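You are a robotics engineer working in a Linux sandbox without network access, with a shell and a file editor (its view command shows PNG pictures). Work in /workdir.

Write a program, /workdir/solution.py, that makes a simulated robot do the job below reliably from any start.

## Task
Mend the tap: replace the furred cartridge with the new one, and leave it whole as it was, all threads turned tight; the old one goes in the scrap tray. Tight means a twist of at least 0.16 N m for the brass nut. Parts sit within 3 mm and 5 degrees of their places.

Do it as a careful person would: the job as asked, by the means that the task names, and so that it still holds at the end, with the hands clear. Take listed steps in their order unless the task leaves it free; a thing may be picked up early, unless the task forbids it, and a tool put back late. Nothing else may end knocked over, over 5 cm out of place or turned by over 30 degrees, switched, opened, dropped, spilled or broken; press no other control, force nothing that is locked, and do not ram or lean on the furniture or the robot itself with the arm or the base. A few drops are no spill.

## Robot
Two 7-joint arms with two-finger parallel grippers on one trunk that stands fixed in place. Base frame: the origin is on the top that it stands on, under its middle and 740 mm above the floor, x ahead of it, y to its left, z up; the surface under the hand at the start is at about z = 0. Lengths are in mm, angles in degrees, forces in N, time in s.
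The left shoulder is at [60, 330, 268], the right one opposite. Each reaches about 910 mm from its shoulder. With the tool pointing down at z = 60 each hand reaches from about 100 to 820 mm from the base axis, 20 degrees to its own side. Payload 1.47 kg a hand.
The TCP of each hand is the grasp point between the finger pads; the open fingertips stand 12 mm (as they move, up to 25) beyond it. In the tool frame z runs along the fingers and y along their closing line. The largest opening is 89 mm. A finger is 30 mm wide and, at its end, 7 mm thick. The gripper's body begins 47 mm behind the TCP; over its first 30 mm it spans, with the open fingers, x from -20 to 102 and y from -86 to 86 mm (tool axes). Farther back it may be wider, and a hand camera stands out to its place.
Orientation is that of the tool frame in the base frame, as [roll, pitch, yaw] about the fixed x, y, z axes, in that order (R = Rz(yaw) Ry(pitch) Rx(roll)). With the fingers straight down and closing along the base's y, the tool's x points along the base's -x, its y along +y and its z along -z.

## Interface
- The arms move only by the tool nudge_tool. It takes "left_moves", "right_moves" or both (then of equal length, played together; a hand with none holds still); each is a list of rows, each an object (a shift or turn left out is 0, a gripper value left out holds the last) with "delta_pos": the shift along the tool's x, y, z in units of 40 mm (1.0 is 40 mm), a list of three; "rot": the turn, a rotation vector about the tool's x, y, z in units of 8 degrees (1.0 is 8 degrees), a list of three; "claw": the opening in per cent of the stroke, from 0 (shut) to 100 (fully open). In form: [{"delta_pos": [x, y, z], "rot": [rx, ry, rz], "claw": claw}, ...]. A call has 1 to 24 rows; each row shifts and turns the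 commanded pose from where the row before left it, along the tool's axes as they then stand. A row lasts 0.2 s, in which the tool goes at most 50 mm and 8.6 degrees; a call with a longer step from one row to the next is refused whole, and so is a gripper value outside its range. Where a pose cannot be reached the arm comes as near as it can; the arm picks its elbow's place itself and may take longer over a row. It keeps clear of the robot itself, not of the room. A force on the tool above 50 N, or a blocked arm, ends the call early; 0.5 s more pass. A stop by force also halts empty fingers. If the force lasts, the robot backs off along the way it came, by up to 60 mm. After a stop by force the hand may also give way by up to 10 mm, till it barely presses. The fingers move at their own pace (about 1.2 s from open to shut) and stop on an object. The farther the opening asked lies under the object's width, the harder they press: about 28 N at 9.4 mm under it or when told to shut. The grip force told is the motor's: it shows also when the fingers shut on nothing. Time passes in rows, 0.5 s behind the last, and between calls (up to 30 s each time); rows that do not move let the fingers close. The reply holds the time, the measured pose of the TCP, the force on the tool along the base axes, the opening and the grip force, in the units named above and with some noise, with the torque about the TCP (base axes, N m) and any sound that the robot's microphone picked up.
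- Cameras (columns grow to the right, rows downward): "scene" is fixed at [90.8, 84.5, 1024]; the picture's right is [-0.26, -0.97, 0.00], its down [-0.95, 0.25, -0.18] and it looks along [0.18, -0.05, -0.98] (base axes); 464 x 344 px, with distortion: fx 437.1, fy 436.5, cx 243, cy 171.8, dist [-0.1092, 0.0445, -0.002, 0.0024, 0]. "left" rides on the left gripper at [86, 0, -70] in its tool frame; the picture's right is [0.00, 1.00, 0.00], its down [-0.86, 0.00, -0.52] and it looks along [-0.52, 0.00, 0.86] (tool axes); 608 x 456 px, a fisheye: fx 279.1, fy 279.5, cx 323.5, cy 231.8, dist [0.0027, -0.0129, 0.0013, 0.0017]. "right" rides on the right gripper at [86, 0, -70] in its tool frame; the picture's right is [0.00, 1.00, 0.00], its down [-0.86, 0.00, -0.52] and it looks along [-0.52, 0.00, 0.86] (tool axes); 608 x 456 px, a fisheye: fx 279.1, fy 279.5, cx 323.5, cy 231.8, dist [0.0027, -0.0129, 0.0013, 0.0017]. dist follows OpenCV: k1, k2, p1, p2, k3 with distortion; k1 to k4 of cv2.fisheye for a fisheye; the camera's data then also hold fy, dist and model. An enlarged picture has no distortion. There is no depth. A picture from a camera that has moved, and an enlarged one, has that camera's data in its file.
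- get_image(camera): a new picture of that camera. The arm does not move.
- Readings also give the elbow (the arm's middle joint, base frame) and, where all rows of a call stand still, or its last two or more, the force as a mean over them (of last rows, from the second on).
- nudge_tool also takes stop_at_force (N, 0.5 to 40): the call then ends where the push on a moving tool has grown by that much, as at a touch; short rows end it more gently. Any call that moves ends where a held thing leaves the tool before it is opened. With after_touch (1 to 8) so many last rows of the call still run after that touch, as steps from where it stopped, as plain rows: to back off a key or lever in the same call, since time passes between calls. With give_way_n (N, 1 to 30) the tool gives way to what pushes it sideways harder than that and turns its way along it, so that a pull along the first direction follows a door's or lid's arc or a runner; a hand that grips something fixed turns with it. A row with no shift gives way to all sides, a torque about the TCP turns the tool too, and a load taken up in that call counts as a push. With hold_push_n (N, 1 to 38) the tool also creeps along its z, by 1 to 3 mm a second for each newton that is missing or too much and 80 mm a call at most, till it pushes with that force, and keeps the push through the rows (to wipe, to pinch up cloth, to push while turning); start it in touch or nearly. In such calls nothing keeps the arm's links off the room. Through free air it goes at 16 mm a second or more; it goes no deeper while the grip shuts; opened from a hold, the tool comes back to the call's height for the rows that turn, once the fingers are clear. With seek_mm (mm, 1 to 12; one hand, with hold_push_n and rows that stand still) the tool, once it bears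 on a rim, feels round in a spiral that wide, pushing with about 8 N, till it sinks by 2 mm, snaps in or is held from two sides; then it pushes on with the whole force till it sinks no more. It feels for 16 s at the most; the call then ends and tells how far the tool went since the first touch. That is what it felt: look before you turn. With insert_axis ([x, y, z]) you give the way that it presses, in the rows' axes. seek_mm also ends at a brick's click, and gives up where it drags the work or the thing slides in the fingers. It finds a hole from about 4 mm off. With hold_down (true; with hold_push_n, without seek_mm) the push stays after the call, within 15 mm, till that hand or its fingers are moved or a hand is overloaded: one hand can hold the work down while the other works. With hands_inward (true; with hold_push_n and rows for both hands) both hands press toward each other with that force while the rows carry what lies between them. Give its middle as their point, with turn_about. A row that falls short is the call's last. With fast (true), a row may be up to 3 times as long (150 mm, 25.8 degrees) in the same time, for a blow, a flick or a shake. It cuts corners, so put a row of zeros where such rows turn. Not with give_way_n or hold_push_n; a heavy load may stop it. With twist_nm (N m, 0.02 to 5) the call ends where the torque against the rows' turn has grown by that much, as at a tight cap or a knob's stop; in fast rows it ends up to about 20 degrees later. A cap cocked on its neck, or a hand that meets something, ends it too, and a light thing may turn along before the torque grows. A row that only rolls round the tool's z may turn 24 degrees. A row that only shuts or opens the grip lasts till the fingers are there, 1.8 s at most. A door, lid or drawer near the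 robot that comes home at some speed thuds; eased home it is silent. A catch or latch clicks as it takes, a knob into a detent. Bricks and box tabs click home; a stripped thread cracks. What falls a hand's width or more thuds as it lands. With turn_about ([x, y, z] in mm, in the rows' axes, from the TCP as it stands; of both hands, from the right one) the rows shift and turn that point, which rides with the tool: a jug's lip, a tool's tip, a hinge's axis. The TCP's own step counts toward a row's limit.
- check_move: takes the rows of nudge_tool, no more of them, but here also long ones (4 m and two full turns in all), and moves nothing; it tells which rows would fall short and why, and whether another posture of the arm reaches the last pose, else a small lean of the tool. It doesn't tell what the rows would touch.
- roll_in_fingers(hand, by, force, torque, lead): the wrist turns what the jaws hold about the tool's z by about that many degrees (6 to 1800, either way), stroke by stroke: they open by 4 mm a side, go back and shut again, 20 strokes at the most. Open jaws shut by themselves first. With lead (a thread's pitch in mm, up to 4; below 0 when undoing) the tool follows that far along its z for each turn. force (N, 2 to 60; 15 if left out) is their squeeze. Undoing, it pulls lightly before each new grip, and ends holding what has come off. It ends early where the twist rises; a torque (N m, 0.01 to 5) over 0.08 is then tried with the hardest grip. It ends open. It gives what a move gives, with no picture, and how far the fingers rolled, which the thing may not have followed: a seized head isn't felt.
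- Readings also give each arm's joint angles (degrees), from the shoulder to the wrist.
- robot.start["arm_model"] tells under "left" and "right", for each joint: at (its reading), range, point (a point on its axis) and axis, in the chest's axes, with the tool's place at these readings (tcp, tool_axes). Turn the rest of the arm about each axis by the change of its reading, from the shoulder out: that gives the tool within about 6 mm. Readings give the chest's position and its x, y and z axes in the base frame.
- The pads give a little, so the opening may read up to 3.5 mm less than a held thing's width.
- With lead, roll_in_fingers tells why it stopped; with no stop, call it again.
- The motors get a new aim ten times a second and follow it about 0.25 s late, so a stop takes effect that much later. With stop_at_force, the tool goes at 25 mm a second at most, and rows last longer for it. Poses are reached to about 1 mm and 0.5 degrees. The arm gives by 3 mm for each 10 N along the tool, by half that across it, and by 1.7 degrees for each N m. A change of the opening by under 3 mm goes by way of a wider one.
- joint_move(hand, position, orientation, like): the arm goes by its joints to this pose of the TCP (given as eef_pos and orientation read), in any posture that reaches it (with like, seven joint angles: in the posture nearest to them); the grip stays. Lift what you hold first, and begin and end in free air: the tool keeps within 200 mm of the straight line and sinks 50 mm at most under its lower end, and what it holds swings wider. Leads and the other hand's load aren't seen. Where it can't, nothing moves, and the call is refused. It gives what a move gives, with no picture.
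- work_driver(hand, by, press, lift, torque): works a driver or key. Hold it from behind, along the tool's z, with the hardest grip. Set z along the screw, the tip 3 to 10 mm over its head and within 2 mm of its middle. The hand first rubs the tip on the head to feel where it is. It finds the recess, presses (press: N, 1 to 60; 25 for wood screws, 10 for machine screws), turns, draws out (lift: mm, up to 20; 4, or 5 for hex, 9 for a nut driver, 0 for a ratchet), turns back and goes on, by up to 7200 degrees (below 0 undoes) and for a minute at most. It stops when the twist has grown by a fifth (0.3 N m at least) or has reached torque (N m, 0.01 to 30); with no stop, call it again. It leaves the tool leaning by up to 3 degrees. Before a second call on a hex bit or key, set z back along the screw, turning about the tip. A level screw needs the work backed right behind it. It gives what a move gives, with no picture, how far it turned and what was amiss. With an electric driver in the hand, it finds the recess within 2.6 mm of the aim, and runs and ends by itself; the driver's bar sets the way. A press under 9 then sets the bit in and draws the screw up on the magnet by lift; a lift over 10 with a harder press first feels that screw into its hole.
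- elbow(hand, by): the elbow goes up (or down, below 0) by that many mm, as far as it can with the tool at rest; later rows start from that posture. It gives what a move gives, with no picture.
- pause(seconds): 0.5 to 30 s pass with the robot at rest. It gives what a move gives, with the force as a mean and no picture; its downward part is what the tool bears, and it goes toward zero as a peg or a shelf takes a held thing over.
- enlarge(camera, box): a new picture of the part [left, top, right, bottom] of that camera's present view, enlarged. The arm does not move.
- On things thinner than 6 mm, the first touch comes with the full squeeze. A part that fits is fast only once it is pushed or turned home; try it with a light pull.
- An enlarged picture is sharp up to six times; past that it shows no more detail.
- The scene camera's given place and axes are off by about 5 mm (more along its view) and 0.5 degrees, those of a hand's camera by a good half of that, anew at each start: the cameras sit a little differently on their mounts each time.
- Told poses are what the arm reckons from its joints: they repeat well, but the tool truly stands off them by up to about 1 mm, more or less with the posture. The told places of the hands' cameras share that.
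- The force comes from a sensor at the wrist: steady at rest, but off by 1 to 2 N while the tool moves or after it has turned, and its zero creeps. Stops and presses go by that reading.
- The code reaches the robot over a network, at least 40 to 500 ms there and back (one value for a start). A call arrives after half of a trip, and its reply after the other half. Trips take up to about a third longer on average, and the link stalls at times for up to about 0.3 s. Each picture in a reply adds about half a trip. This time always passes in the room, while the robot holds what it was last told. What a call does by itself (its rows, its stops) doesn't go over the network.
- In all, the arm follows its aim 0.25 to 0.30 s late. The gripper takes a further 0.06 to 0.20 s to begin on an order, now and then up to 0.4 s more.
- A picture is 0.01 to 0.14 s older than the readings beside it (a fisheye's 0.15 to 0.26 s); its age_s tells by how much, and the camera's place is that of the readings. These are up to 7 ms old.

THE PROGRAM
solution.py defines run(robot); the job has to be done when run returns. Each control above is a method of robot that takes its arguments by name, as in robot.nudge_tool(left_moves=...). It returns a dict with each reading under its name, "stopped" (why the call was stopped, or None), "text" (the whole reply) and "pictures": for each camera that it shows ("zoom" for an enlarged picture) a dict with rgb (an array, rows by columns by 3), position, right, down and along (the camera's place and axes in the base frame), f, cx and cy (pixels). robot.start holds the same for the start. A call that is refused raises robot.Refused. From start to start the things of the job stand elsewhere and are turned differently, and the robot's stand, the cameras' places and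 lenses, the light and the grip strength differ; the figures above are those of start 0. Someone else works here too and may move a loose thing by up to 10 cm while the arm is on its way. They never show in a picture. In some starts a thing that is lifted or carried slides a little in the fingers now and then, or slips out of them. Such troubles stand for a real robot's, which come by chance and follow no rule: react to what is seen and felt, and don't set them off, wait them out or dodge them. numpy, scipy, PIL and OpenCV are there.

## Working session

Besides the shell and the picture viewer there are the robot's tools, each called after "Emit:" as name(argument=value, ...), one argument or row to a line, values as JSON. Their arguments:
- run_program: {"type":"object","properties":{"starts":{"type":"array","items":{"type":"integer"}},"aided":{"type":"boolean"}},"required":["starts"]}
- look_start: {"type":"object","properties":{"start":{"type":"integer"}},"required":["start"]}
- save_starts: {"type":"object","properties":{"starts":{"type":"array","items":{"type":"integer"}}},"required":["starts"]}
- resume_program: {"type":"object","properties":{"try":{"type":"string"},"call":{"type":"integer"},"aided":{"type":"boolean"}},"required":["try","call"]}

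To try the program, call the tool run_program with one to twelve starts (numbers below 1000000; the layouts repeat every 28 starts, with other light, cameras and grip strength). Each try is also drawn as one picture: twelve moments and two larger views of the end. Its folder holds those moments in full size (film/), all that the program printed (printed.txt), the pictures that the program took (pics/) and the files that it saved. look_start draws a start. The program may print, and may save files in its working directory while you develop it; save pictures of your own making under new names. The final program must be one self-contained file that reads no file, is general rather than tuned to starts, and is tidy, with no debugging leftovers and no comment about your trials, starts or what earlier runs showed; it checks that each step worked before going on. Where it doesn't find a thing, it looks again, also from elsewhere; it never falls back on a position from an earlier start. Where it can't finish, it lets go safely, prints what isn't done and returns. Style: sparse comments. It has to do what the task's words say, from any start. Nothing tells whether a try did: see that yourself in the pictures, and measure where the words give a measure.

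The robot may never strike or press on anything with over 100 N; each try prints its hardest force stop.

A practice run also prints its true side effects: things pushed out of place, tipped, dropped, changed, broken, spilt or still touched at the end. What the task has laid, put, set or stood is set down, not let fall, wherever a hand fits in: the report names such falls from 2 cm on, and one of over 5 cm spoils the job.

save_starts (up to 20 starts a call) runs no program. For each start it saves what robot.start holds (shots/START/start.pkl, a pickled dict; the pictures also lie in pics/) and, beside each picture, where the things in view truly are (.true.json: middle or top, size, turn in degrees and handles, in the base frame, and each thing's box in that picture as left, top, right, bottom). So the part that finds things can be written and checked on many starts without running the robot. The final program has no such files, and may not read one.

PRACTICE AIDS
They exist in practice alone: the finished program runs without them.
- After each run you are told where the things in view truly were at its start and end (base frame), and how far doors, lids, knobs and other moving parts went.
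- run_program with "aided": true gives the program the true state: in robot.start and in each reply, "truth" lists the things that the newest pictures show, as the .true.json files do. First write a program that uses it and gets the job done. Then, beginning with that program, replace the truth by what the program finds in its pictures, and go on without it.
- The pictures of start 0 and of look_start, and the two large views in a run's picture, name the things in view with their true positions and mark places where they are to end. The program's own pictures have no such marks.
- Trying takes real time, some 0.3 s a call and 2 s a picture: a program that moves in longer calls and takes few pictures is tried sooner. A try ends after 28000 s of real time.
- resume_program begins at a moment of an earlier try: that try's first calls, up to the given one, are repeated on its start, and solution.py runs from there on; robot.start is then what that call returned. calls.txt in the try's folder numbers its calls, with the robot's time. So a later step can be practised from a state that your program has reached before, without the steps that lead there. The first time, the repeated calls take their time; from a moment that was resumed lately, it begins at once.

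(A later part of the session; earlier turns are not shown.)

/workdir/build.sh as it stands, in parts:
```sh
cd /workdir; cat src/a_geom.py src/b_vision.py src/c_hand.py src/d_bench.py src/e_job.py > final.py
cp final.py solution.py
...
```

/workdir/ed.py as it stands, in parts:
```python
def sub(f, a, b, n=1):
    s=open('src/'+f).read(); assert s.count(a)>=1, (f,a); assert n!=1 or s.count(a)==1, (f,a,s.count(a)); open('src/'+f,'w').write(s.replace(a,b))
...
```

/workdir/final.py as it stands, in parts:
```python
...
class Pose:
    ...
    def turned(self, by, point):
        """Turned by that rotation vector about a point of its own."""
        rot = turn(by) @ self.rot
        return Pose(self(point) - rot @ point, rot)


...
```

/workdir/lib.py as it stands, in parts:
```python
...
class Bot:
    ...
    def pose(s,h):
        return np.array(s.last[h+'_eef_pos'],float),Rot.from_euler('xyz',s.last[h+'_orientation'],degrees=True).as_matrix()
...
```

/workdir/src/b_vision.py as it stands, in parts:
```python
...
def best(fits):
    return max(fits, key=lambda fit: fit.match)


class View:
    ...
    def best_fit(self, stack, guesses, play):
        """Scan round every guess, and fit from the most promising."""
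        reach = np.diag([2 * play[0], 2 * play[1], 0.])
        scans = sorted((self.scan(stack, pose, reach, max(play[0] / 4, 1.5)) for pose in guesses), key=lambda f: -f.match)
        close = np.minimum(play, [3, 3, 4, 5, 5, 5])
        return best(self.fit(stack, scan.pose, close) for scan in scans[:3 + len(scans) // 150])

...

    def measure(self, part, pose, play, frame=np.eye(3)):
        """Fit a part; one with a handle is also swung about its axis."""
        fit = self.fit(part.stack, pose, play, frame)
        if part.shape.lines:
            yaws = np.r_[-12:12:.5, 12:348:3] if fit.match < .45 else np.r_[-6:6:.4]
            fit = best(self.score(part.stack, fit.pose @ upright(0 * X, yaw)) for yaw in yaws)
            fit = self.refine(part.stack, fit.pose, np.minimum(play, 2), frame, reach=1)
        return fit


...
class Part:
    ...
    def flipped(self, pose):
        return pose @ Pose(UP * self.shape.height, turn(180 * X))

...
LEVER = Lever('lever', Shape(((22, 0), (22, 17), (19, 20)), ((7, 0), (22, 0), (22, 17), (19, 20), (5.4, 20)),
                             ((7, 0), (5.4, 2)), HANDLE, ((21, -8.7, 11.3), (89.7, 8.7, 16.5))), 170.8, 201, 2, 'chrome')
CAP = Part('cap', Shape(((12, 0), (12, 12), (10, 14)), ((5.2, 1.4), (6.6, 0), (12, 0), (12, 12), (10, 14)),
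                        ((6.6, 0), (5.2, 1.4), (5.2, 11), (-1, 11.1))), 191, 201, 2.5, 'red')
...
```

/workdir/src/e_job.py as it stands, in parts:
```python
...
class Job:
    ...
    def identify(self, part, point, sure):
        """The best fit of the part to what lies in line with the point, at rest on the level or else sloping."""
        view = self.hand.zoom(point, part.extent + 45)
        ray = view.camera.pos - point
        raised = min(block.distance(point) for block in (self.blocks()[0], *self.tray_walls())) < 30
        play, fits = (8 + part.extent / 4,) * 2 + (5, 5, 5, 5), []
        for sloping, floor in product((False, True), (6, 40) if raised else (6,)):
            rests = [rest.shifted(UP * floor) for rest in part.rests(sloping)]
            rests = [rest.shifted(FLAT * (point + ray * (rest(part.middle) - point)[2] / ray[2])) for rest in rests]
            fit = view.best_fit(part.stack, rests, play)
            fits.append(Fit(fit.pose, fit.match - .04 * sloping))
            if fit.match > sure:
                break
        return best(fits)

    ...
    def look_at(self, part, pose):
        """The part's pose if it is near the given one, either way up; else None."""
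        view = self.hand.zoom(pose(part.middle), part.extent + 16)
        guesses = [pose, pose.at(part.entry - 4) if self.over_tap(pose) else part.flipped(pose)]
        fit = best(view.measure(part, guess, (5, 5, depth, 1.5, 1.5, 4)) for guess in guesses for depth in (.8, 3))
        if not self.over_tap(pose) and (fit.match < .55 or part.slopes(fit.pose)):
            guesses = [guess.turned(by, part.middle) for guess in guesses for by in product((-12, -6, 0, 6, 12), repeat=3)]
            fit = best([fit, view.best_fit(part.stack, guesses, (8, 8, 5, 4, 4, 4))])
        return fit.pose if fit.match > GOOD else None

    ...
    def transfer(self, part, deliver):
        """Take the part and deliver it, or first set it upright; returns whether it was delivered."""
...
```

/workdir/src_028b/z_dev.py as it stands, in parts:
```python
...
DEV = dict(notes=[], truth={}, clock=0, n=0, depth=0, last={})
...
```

```bash
cd /workdir && cat src/z_dev.py src/z_drop.py src/z_flip.py t20.py t12.py data.py show.sh ed.py
```

```text
# ---- development logging ----
import os, time, traceback
np.set_printoptions(precision=2, suppress=True, linewidth=200)
_print = print
def print(*a, **k):
    t = ' '.join(map(str, a))
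    if 'trying again' in t or t.startswith('Stopped') or '!!' in t or 'BARE False' in t: DEV['notes'].append('%d %s' % (DEV['n'], t.strip()[:130]))
    LOG.write(t + '\n'); LOG.flush()
LOG = open('log.txt', 'w')
DEV = dict(notes=[], truth={}, clock=0, n=0, depth=0, last={})
NAMES = {'cap': 'lever cap', 'lever': 'tap lever', 'shroud': 'chrome shroud', 'nut': 'brass nut'}
def _true(part):
    t = DEV['truth'].get(NAMES.get(part.name, part.name))
    return 'true %s yaw %s tilt %s @%.0f' % (t['centre'], t['yaw'], t['tilt'], t['at']) if t else ''
class Spy:
    def __init__(s, r): s.r, s.start, s.Refused = r, r.start, r.Refused
    def __getattr__(s, name):
        def call(**k):
            r = getattr(s.r, name)(**k); DEV['n'] += 1; DEV['clock'] = r.get('clock', DEV['clock'])
            for t in r.get('truth') or []:
                if 'centre' in t:
                    o = DEV['truth'].get(t['name'])
                    if o and np.linalg.norm(np.subtract(o['centre'], t['centre'])) > 6 and t['name'] != DEV.get('held'): print('      !! moved', t['name'], o['centre'], t['centre'], t['tilt'])
                    DEV['truth'][t['name']] = dict(t, at=DEV['clock'])
            if name == 'check_move' and 'short' in r['text']: print('      check:', r['text'][:140])
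            return r
        return call
def _wrap(cls, name, after=None, before=None):
    f = getattr(cls, name)
    def g(self, *a, **k):
        if before: before(self, *a, **k)
        r = f(self, *a, **k)
        if after: after(self, r, *a, **k)
        return r
    setattr(cls, name, g)
_read = Hand.read
def _rd(s, r):
    _read(s, r)
    if not hasattr(s, 'aim'): return
    extra = [l[:230] for l in r['text'].split('\n') if not l.startswith(('left_', 'right_', 'chest', 'clock', 'right joints', 'left joints'))]
    print('%3d %6.1f %s' % (DEV['n'], r['clock'], s.side[0]), s.pose.pos, 'e', s.pose.pos - s.aim.pos, 'yaw %.1f lean %.1f' % (s.pose.yaw, 180 - s.pose.lean), 'F', s.force, 'M', s.moment, 'w', s.width, 'J7 %d' % s.wrist, ' | '.join(extra).replace('the force on the tool changed by as much as was asked; the commanded pose now lies on', 'FORCE')[:260])
Hand.read = _rd
def _fit(v, r, stack, *a, **k):
    if DEV['depth']: return
    print('      fit n=%d pos %s lean %.1f yaw %.1f match %.2f' % (DEV['n'], r.pose.pos, r.pose.lean, r.pose.yaw, r.match))
    key = DEV['n']; im, best = DEV['last'].get(key, (None, -1))
    if r.match <= best: return
    DEV['last'] = {key: (None, r.match)}
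    im = v.rgb[..., ::-1].copy(); _, px, n = v.outline(stack, r.pose); g, w = v.nearest_edges(px, n, 2)
    for p, gg, ww in zip(px, g, w): cv2.circle(im, tuple(int(c) for c in np.rint(p * 8)), 12, (0, 255, 0) if ww > .5 and abs(gg) < 1.2 else (255, 0, 255), -1, cv2.LINE_AA, 3)
    cv2.putText(im, '%d %s %.2f' % (key, DEV.get('step', ''), r.match), (3, 24), 0, .8, (0, 255, 255), 2)
    cv2.imwrite('fit_%03d.jpg' % key, im)
_wrap(View, 'fit', _fit)
def _in(*a, **k): DEV['depth'] += 1
def _out(v, r, stack, *a, **k): DEV['depth'] -= 1; _fit(v, r, stack)
_wrap(View, 'best_fit', _out, _in)
_wrap(View, 'measure', lambda v, r, part, *a, **k: _out(v, r, part.stack), _in)
for _n in 'survey calibrate take park scrap mount tip_up turn_over align_lever find_tap_again search unscrew tighten let_go'.split():
    def _b(s, *a, _n=_n, **k):
        DEV['step'] = _n + ' ' + (a[0].name if a and isinstance(a[0], Part) else ''); print('##', DEV['step'], 'cpu %.0f' % time.process_time())
    _wrap(Job, _n, before=_b)
_wrap(Job, 'calibrate', lambda s, r: print('   CAL', s.hand.mount_error, s.tap.pos, s.tap.yaw, _true(CAP)))
_wrap(Job, 'look_at', lambda s, r, part, pose: print('   SEEN', part.name, r and r(part.middle), r and 'yaw %.1f lean %.1f' % (r.yaw, r.lean), _true(part)))
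_wrap(Job, 'look_in_hand', lambda s, r: print('   HELD', s.part.name, r, s.held.pos, turn_of(s.held.rot @ down(0)), _true(s.part)))
_wrap(Job, 'sight_tap', lambda s, r: print('   TAP', s.tap.pos, '%.1f' % s.tap.yaw))
_wrap(Job, 'sight_tray', lambda s, r: print('   TRAY', s.tray.pos, '%.1f' % s.tray.yaw, r))
_wrap(Job, 'is_bare', lambda s, r, *a: print('   BARE', r, a))
_wrap(Job, 'lower', lambda s, r, part, tool: print('   LOWER', part.name, r, s.hand.pose.pos - tool.pos))
_wrap(Job, 'grasp', lambda s, r, part, tool: DEV.update(held=NAMES.get(part.name, part.name)))
_wrap(Job, 'release', lambda s, r: DEV.update(held=None))
_run = run
def run(robot):
    try: _run(Spy(robot))
    except Exception: print(traceback.format_exc()); DEV['notes'].append('CRASH ' + traceback.format_exc()[-400:])
    _print('\n'.join(DEV['notes'][-14:])); _print('END', DEV['n'], DEV['clock'])
# dev: let go of the carried part at random moments, to exercise the recovery
import random
_play = Hand.play
RNG = random.Random(os.getpid() ^ time.time_ns())
DEV.update(drops=0, rate=1 / 130, max_drops=3)
def _pl(s, rows, **o):
    moving = [i for i, r in enumerate(rows) if np.linalg.norm(r.get('delta_pos', [0, 0, 0])) > .1]
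    if s.loaded and s.side == 'right' and DEV['drops'] < DEV['max_drops']:
        for i in moving:
            if i >= 2 and RNG.random() < DEV['rate']:
                DEV['drops'] += 1; w = s.width
                if _play(s, rows[:i], **o): return True
                s.loaded = False
                _play(s, [dict(rows[i], claw=(w + 5) / .89)] + [{k: v for k, v in r.items() if k != 'claw'} for r in rows[i + 1:i + 2]])
                print('!! drop', DEV['step'], s.pose.pos)
                _play(s, [{'delta_pos': [0, 0, 0]}] * 2); _play(s, [{'claw': 0}])
                s.aim, s.trust = s.pose, 0
                raise Retry('it slipped out of the fingers')
    return _play(s, rows, **o)
Hand.play = _pl
# dev: pretend that a part is upside down, so that it really gets turned over; then recover
PLAN = {(321, 179): CAP, (337, 124): SHROUD, (345, 150): NUT, (369, 139): LEVER}
_steps, _look, _init = Job.steps, Job.look_at, Job.__init__
def _ini(s, robot):
    _init(s, robot); t = [t for t in robot.start['truth'] if t['name'] == 'mixer tap' and 'centre' in t][0]['centre']
    DEV['flip'] = next((p for k, p in PLAN.items() if np.hypot(k[0] - t[0], k[1] - t[1]) < 3), None)
Job.__init__ = _ini
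def _lk(s, part, pose):
    if not DEV.get('pretend'): return _look(s, part, pose)
    r = _look(s, part, part.flipped(pose)); return r and part.flipped(r)
Job.look_at = _lk
_lih = Job.look_in_hand
def _lh(s):
    if not DEV.get('pretend'): return _lih(s)
    s.held = s.part.flipped(s.held); r = _lih(s); s.held = s.part.flipped(s.held); return r
Job.look_in_hand = _lh
def _st(s):
    for name, f in _steps(s):
        yield name, f
        part = DEV['flip']
        if part and name == 'take off the ' + part.name:
            def pretend():
                print('!! pretend'); DEV['pretend'] = True; s.where[part] = part.flipped(s.where[part])
                s.persist('p', partial(s.transfer, part, s.park))
                DEV['pretend'] = False; s.where[part] = part.flipped(s.where[part]); print('!! for real')
                s.persist('r', partial(s.transfer, part, s.park))
                return True
            yield 'flip', pretend
            return
Job.steps = _st
from data import *
from t12 import job
from mont import mont
import time, sys
class H:
    def zoom(s,p,r): return s.v
ims=[]
j=job('runs/028_start87'); j.hand=H()
for n in ('217','224'):
    j.hand.v=v=load(f'runs/028_start87/pics/{n}_zoom',np.array([r for r in seen('runs/028_start87')][0][2])); t=time.time()
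    p=j.look_at(S.NUT,S.upright([503.9,-300.3,0],150)@S.NUT.rest(2)); print(n,p and (p.pos.round(1),p.lean,v.score(S.NUT.stack,p).match),time.time()-t)
for st,ns in (('91',('067','068','083','070')),('92',('164','173','190','163')),('88',sys.argv[1].split(',')),('89',sys.argv[2].split(','))):
    j=job('runs/028_start'+st); j.hand=H()
    for n in ns:
        if not n: continue
        j.hand.v=v=load(f'runs/028_start{st}/pics/{n}_zoom'); t=time.time()
        f=j.identify(S.LEVER,ray(v,(304,304),24),.5); p=f.pose
        print(st,n,'%.2f'%f.match,p(S.LEVER.middle).round(1),'q',S.LEVER.quarters(p),S.LEVER.slant(p).round(),'%.0fs'%(time.time()-t))
        ims.append(cv2.resize(overlay(v,S.LEVER.stack,p,'%s %s %.2f'%(st,n,f.match)),(450,450)))
mont(ims,'v/a.png',4)
from t10 import *
import os, re
class FakeHand:
    def reaches(s, p): return True
def job(d):
    run = d[5:]; R = rights(run); vs = [load(p) for p in R[:2]]
    log = open(d + '/log.txt').read()
    m = re.search(r'CAL \[.*?\] \[ *(\S+) +(\S+) +\S+ *\] (\S+)', log)
    j = S.Job.__new__(S.Job); j.on_tap = [S.OLD, S.NUT, S.SHROUD, S.LEVER, S.CAP]; j.where = {}; j.strays = []; j.bumps = []; j.part = j.held = None
    j.bench = S.Bench(vs); j.tray = j.bench.tray(vs[1]) or j.bench.tray(vs[0]); j.place_tap(S.upright([float(m[1]), float(m[2]), 0], float(m[3])))
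    m = re.search(r'SEEN new cartridge \[ *(\S+) +(\S+) +(\S+) *\] yaw (\S+) lean (\S+)', log)
    if m: j.where[S.NEW] = S.upright([float(m[1]), float(m[2]), 0], float(m[4])) @ S.NEW.rest(round(float(m[5]) / 90))
    j.bench.mark_unknown(j.blocks()); j.hand = FakeHand()
    return j
def turns_of(part, q):
    out = []; up, back = S.upright(40 * S.UP), S.upright(-60 * S.UP)
    for quarters in range(q, 0, -1):
        before, after = part.rest(quarters), part.rest(quarters - 1)
        first, second = (rest(part.core)[2] + 11 for rest in (before, after))
        pick = S.Pose(np.array([max(second, 25) - after(part.middle)[2], 0, max(first, 30.5)]), S.down(0) @ S.turn(-20 * S.Y))
        stand = after @ before.inverse() @ pick
        out += [pick, up @ stand, stand, stand @ back]
    return out
def cloud(part, then):
    c = [p(S.hull(part.opening)) for p in (part.grip, *then)] + [[part.extent * r * S.toward(a) for a in range(0, 360, 30) for r in (.4, .9)]]
    return np.vstack(c)
if __name__ == '__main__':
    seen = set(); ims = []
    for d in sorted(glob.glob('runs/02[0-9]_*') + glob.glob('runs/03[0-9]_*'))[::-1]:
        st = d.split('start')[1]
        if st in seen or not os.path.exists(d + '/log.txt'): continue
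        seen.add(st); j = job(d)
        for part in (S.CAP, S.LEVER, S.SHROUD, S.NUT):
            j.where[part] = j.free_places(cloud(part, []), part)[0] @ part.rest(0)
        print(d, [(p.name[:3], q, len(j.free_places(cloud(p, turns_of(p, q)), p))) for p, q in ((S.NEW, 1), (S.NUT, 2), (S.SHROUD, 2), (S.CAP, 2))], [j.where[p](p.middle)[:2].round().tolist() for p in (S.CAP, S.LEVER, S.SHROUD, S.NUT)])
        b = j.bench; im = np.full((*b.SIZE, 3), 220, np.uint8); im[b.level == 8] = (200, 150, 100); im[b.unknown_room == 0] = (80, 80, 80)
        im[np.any([k.distance(b.cells) < 0 for k in j.blocks()], 0)] = (0, 0, 200)
        im = np.ascontiguousarray(im)
        for pl in j.free_places(cloud(S.NEW, turns_of(S.NEW, 1)), S.NEW):
            a, e = b.index(pl.pos), b.index(pl(-60 * S.X)); cv2.line(im, (int(a[1]), int(a[0])), (int(e[1]), int(e[0])), (0, 160, 0)); cv2.circle(im, (int(a[1]), int(a[0])), 2, (0, 100, 0), -1)
        ims.append(im[::-1, ::-1])
    mont(ims, 'v/a.png', 4)
"""Offline data: the zoom pictures of earlier runs with the poses that were fitted in them."""
import re, glob, os, json, numpy as np, cv2
import final as S
PARTS={p.name:p for p in (S.OLD,S.NEW,S.NUT,S.SHROUD,S.LEVER,S.CAP)}
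def vec(t): return np.array([float(x) for x in t.split()])
def load(p,err=np.zeros(6)):
    d=json.load(open(p+'.json')); d['rgb']=cv2.imread(p+'.png')[...,::-1]; return S.View(d,err)
def zooms(d):
    calls=[int(l.split()[0]) for l in open(d+'/calls.txt') if 'enlarge' in l]
    return dict(zip(calls,[f[:-4] for f in sorted(glob.glob(d+'/pics/*_zoom.png'))]))
def seen(d):
    """(kind, picture, mount error, part name, pose of the best fit, match, line)"""
    z=zooms(d); err=np.zeros(6); fits=[]; out=[]
    for l in open(d+'/log.txt'):
        m=re.search(r'CAL \[(.*?)\]',l)
        if m: err=vec(m[1])
        m=re.search(r'fit n=(\d+) pos \[(.*?)\] lean (\S+) yaw (\S+) match (\S+)',l)
        if m:
            if fits and fits[-1][0]!=int(m[1]): fits=[]
            fits.append((int(m[1]),vec(m[2]),float(m[3]),float(m[4]),float(m[5])))
        m=re.search(r'(SEEN|HELD) (furred cartridge|new cartridge|nut|shroud|lever|cap) ',l)
        if m and fits:
            n,pos,lean,yaw,match=max(fits,key=lambda f:f[4])
            if n in z and (lean<8 or lean>172):
                out.append((m[1],z[n],err,m[2],S.Pose(pos,S.turn(S.UP*yaw)@S.turn(S.X*180*(lean>90))),match,l.strip()))
    return out
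def overlay(v,stack,pose,text=''):
    im=v.rgb[...,::-1].copy(); _,px,n=v.outline(stack,pose); g,w=v.nearest_edges(px,n,2)
    for p,gg,ww in zip(px,g,w): cv2.circle(im,tuple(int(c) for c in np.rint(p*8)),12,(0,255,0) if ww>.5 and abs(gg)<1.2 else (255,0,255),-1,cv2.LINE_AA,3)
    cv2.putText(im,text,(3,24),0,.8,(0,255,255),2); return im
def ray(v,px,z):
    d=v.camera.rot@np.r_[(np.array(px)-v.centre)/v.focal,1]; return v.camera.pos+d*(z-v.camera.pos[2])/d[2]
# show.sh RUN from to
cut -c1-${W:-230} runs/$1/log.txt | awk '/^      fit/ && $NF<0.33 && !/lean 0.0/ {next} {print}' | sed 's/stopped in row \([0-9]*\) (right hand): FORCE.*/FSTOP \1/; s/  */ /g' | awk -v a=$2 -v b=$3 '/^ ?[0-9]+ [0-9.]+ [rl] /{n=$1} n>=a && n<=b && NF {print}'
def sub(f, a, b, n=1):
    s=open('src/'+f).read(); assert s.count(a)>=1, (f,a); assert n!=1 or s.count(a)==1, (f,a,s.count(a)); open('src/'+f,'w').write(s.replace(a,b))
def block(f, a, b, new):
    s=open('src/'+f).read(); i=s.index(a); j=s.index(b,i+1) if b else len(s); open('src/'+f,'w').write(s[:i]+new+s[j:])
```

```bash
cd /workdir && cp -r src src_029 && cat > e1.py <<'EOF'
from ed import *
sub('b_vision.py', '''    def measure(self, part, pose, play, frame=np.eye(3)):''', '''    def jiggle(self, part, poses):
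        """Fit a part that may be tipped a little from the poses, any way."""
        tipped = [pose.turned(by, part.middle) for pose in poses for by in product((-12, -6, 0, 6, 12), repeat=3)]
        return self.best_fit(part.stack, tipped, (8, 8, 5, 4, 4, 4))

    def measure(self, part, pose, play, frame=np.eye(3)):''')
sub('e_job.py', '''            guesses = [guess.turned(by, part.middle) for guess in guesses for by in product((-12, -6, 0, 6, 12), repeat=3)]
            fit = best([fit, view.best_fit(part.stack, guesses, (8, 8, 5, 4, 4, 4))])
''', '''            fit = best([fit, view.jiggle(part, guesses)])
''')
sub('e_job.py', '''            fit = view.best_fit(part.stack, rests, play)
            fits.append''', '''            fit = view.best_fit(part.stack, rests, play)
            if sloping and .25 < fit.match < sure:
                fit = best([fit, view.jiggle(part, [fit.pose, part.flipped(fit.pose)])])
            fits.append''')
EOF
python3 e1.py && sh build.sh && time python3 t20.py 108,116,122,123 069,070,084,090
```

```text
1437 solution.py
217 (array([ 504.4, -300.3,   32.8]), 179.8564690730596, 0.7281857202770767) 0.43810105323791504
224 (array([ 504.3, -300.1,   33.3]), 179.737700693617, 0.7108312039761993) 0.423781156539917
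91 067 0.22 [312.4  28.2  85. ] q 3 [-45. -12.  -1.] 14s
91 068 0.46 [325.    8.9  59.2] q 3 [59. 15.  3.] 8s
91 083 0.53 [323.9  13.2  46. ] q 3 [38.  9.  0.] 8s
91 070 0.31 [245.5 208.1  62.3] q 3 [-43. -23.   2.] 13s
92 164 0.50 [221.   72.4  26.8] q 3 [-2.  3.  0.] 7s
92 173 0.44 [223.5  72.1  38.7] q 3 [-12.  24.  -1.] 7s
92 190 0.25 [297.1  70.3   4.2] q 0 [-2. -0. -0.] 6s
92 163 0.30 [321.8 118.   62. ] q 1 [ 11. -25.   3.] 12s
88 108 0.50 [ 462.  -160.7   39.1] q 2 [ -3. -14.   0.] 6s
88 116 0.57 [ 461.2 -159.9   42.2] q 0 [  0. -16.   1.] 6s
88 122 0.39 [ 397.3 -176.1   31.4] q 3 [  3. -27.   0.] 14s
88 123 0.31 [332.7 235.2  35.1] q 3 [-12. -21.   2.] 8s
89 069 0.43 [443.1 -18.5  14.6] q 0 [ -2. -13.  -1.] 14s
89 070 0.54 [439.4 -19.9  29.4] q 0 [-16.   1.   1.] 6s
89 084 0.56 [439.2 -17.3  27. ] q 0 [-15.   1.   1.] 8s
89 090 0.53 [438.3 -19.3  30.8] q 0 [-16.   1.   1.] 9s
real	2m28.396s
user	2m27.754s
sys	0m0.804s
```

View /workdir/v/a.png

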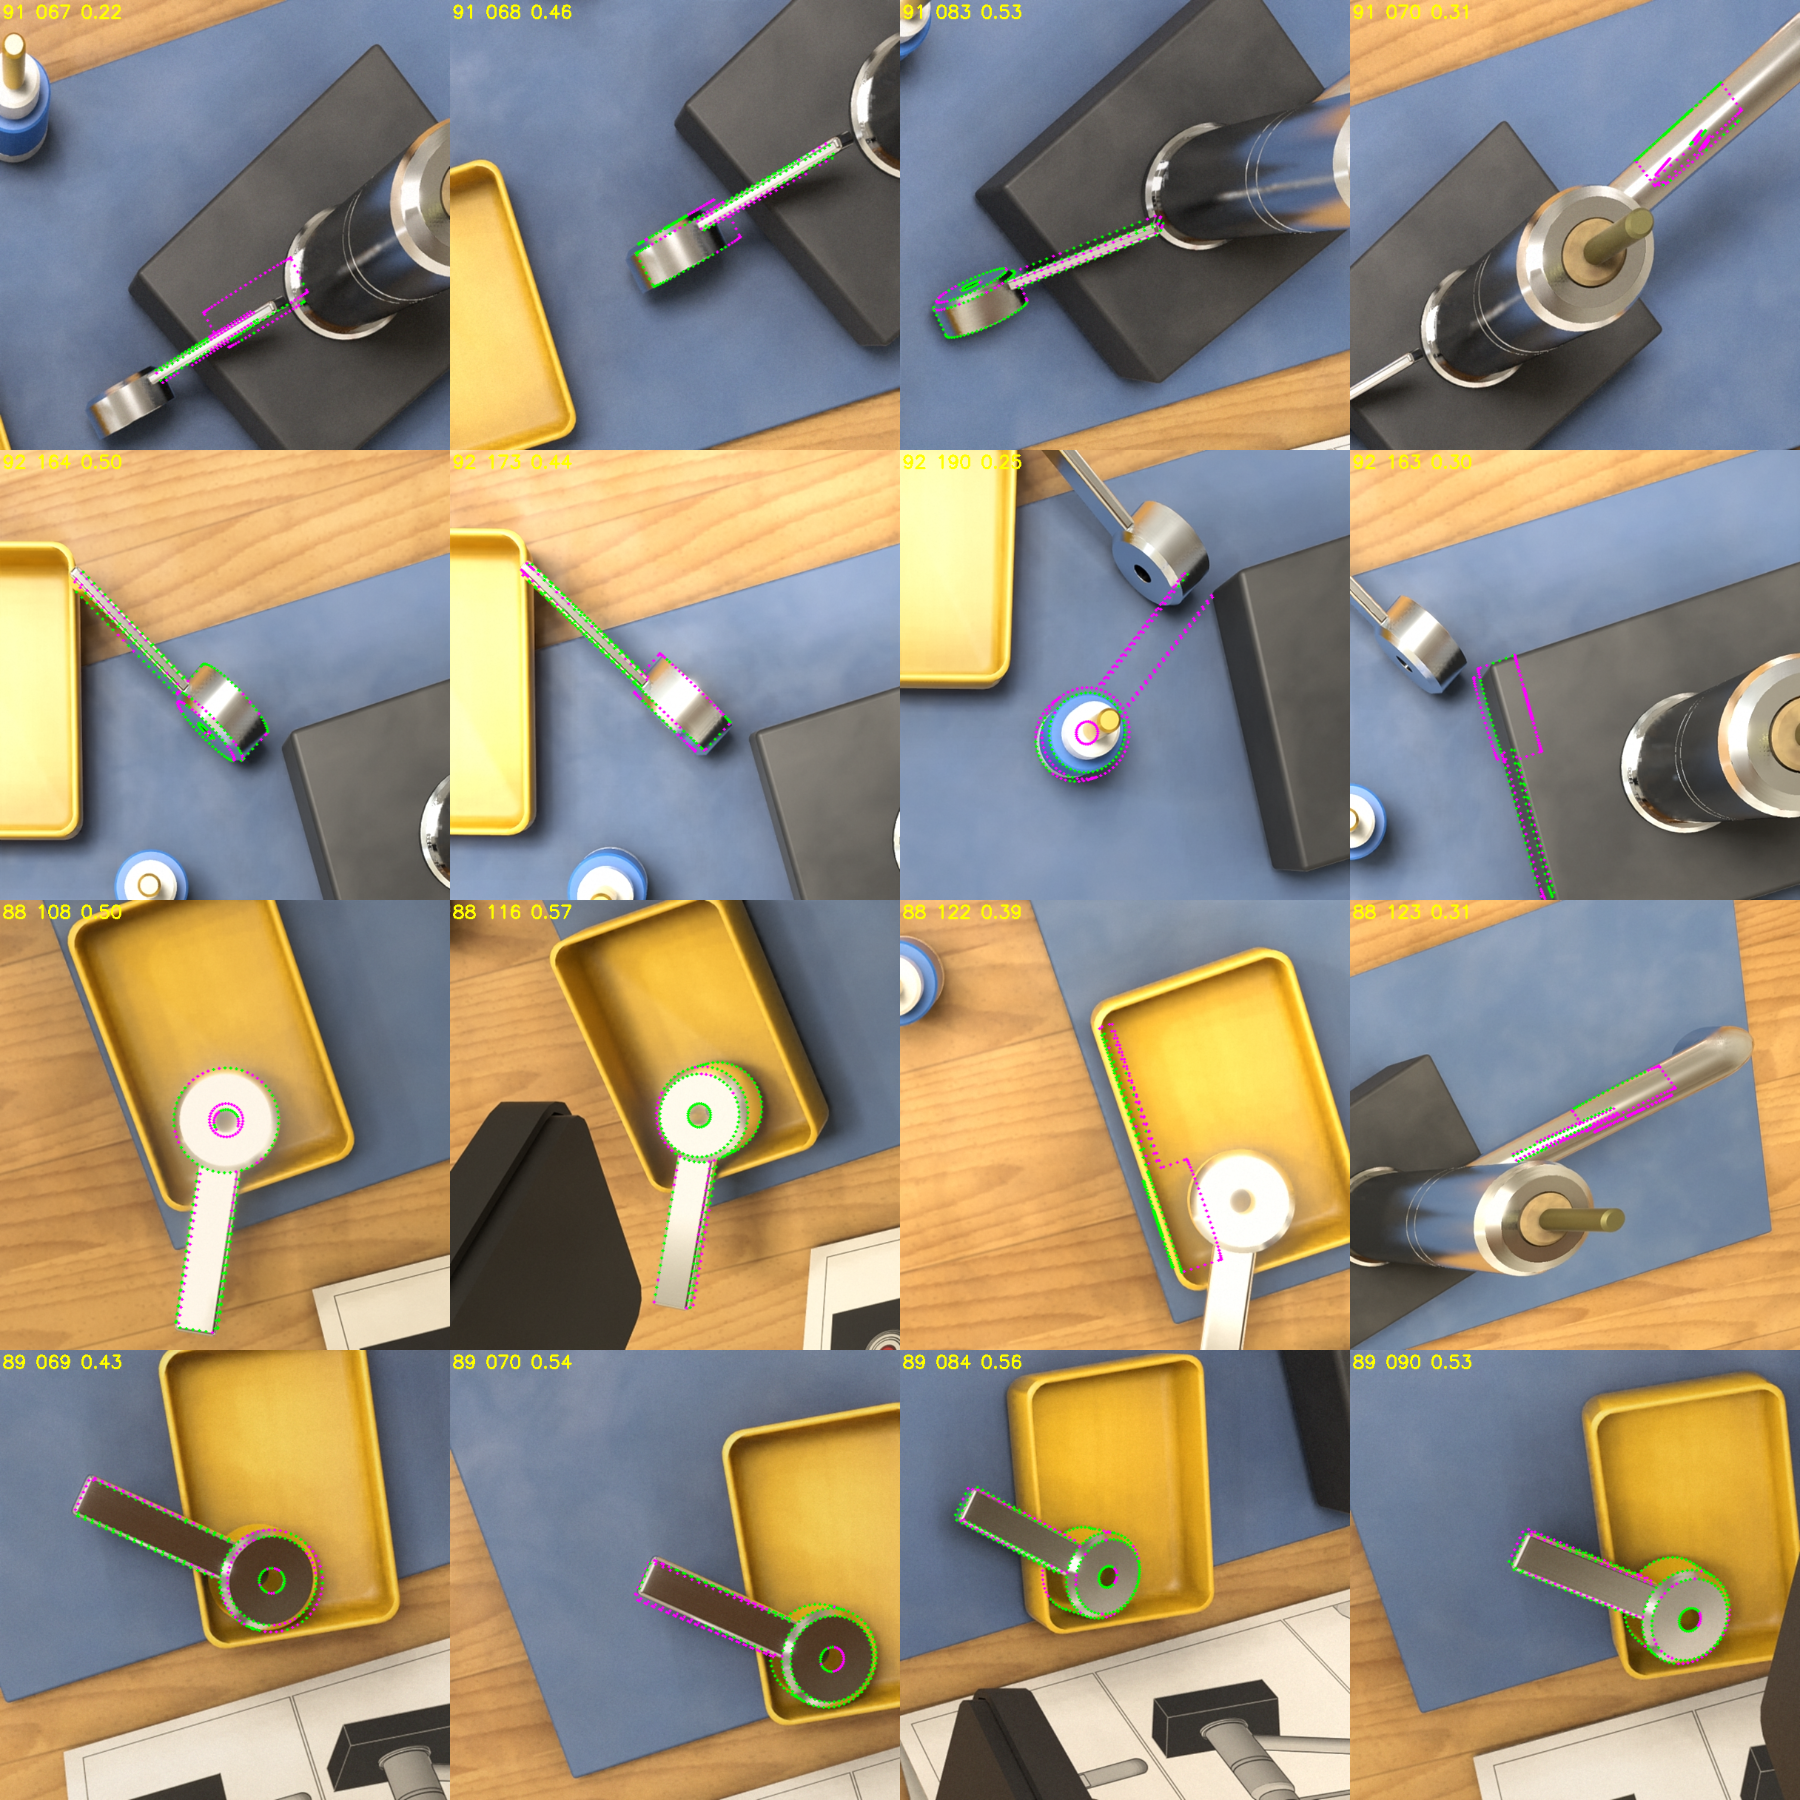

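```bash
cd /workdir && cat > src/z_lever.py <<'EOF'
# dev: move one part off and on again and again, with random drops
DEV.update(rate=1 / 22, max_drops=0)
def _st(s):
    def arm(f):
        DEV['max_drops'] = DEV['drops'] + 1
        return f
    def step(name, part, deliver):
        state = {}
        def attempt():
            if not state: state['x'] = 1; DEV['max_drops'] = DEV['drops'] + 1
            return s.transfer(part, deliver)
        return name, attempt
    yield 'cap off', partial(s.transfer, CAP, s.park)
    for k in range(3):
        yield step('lever off %d' % k, LEVER, s.park)
        yield step('lever on %d' % k, LEVER, s.mount)
Job.steps = _st
EOF
sh build.sh z_dev.py z_drop.py z_lever.py; rm -f log.txt
```

```text
1551 solution.py
```

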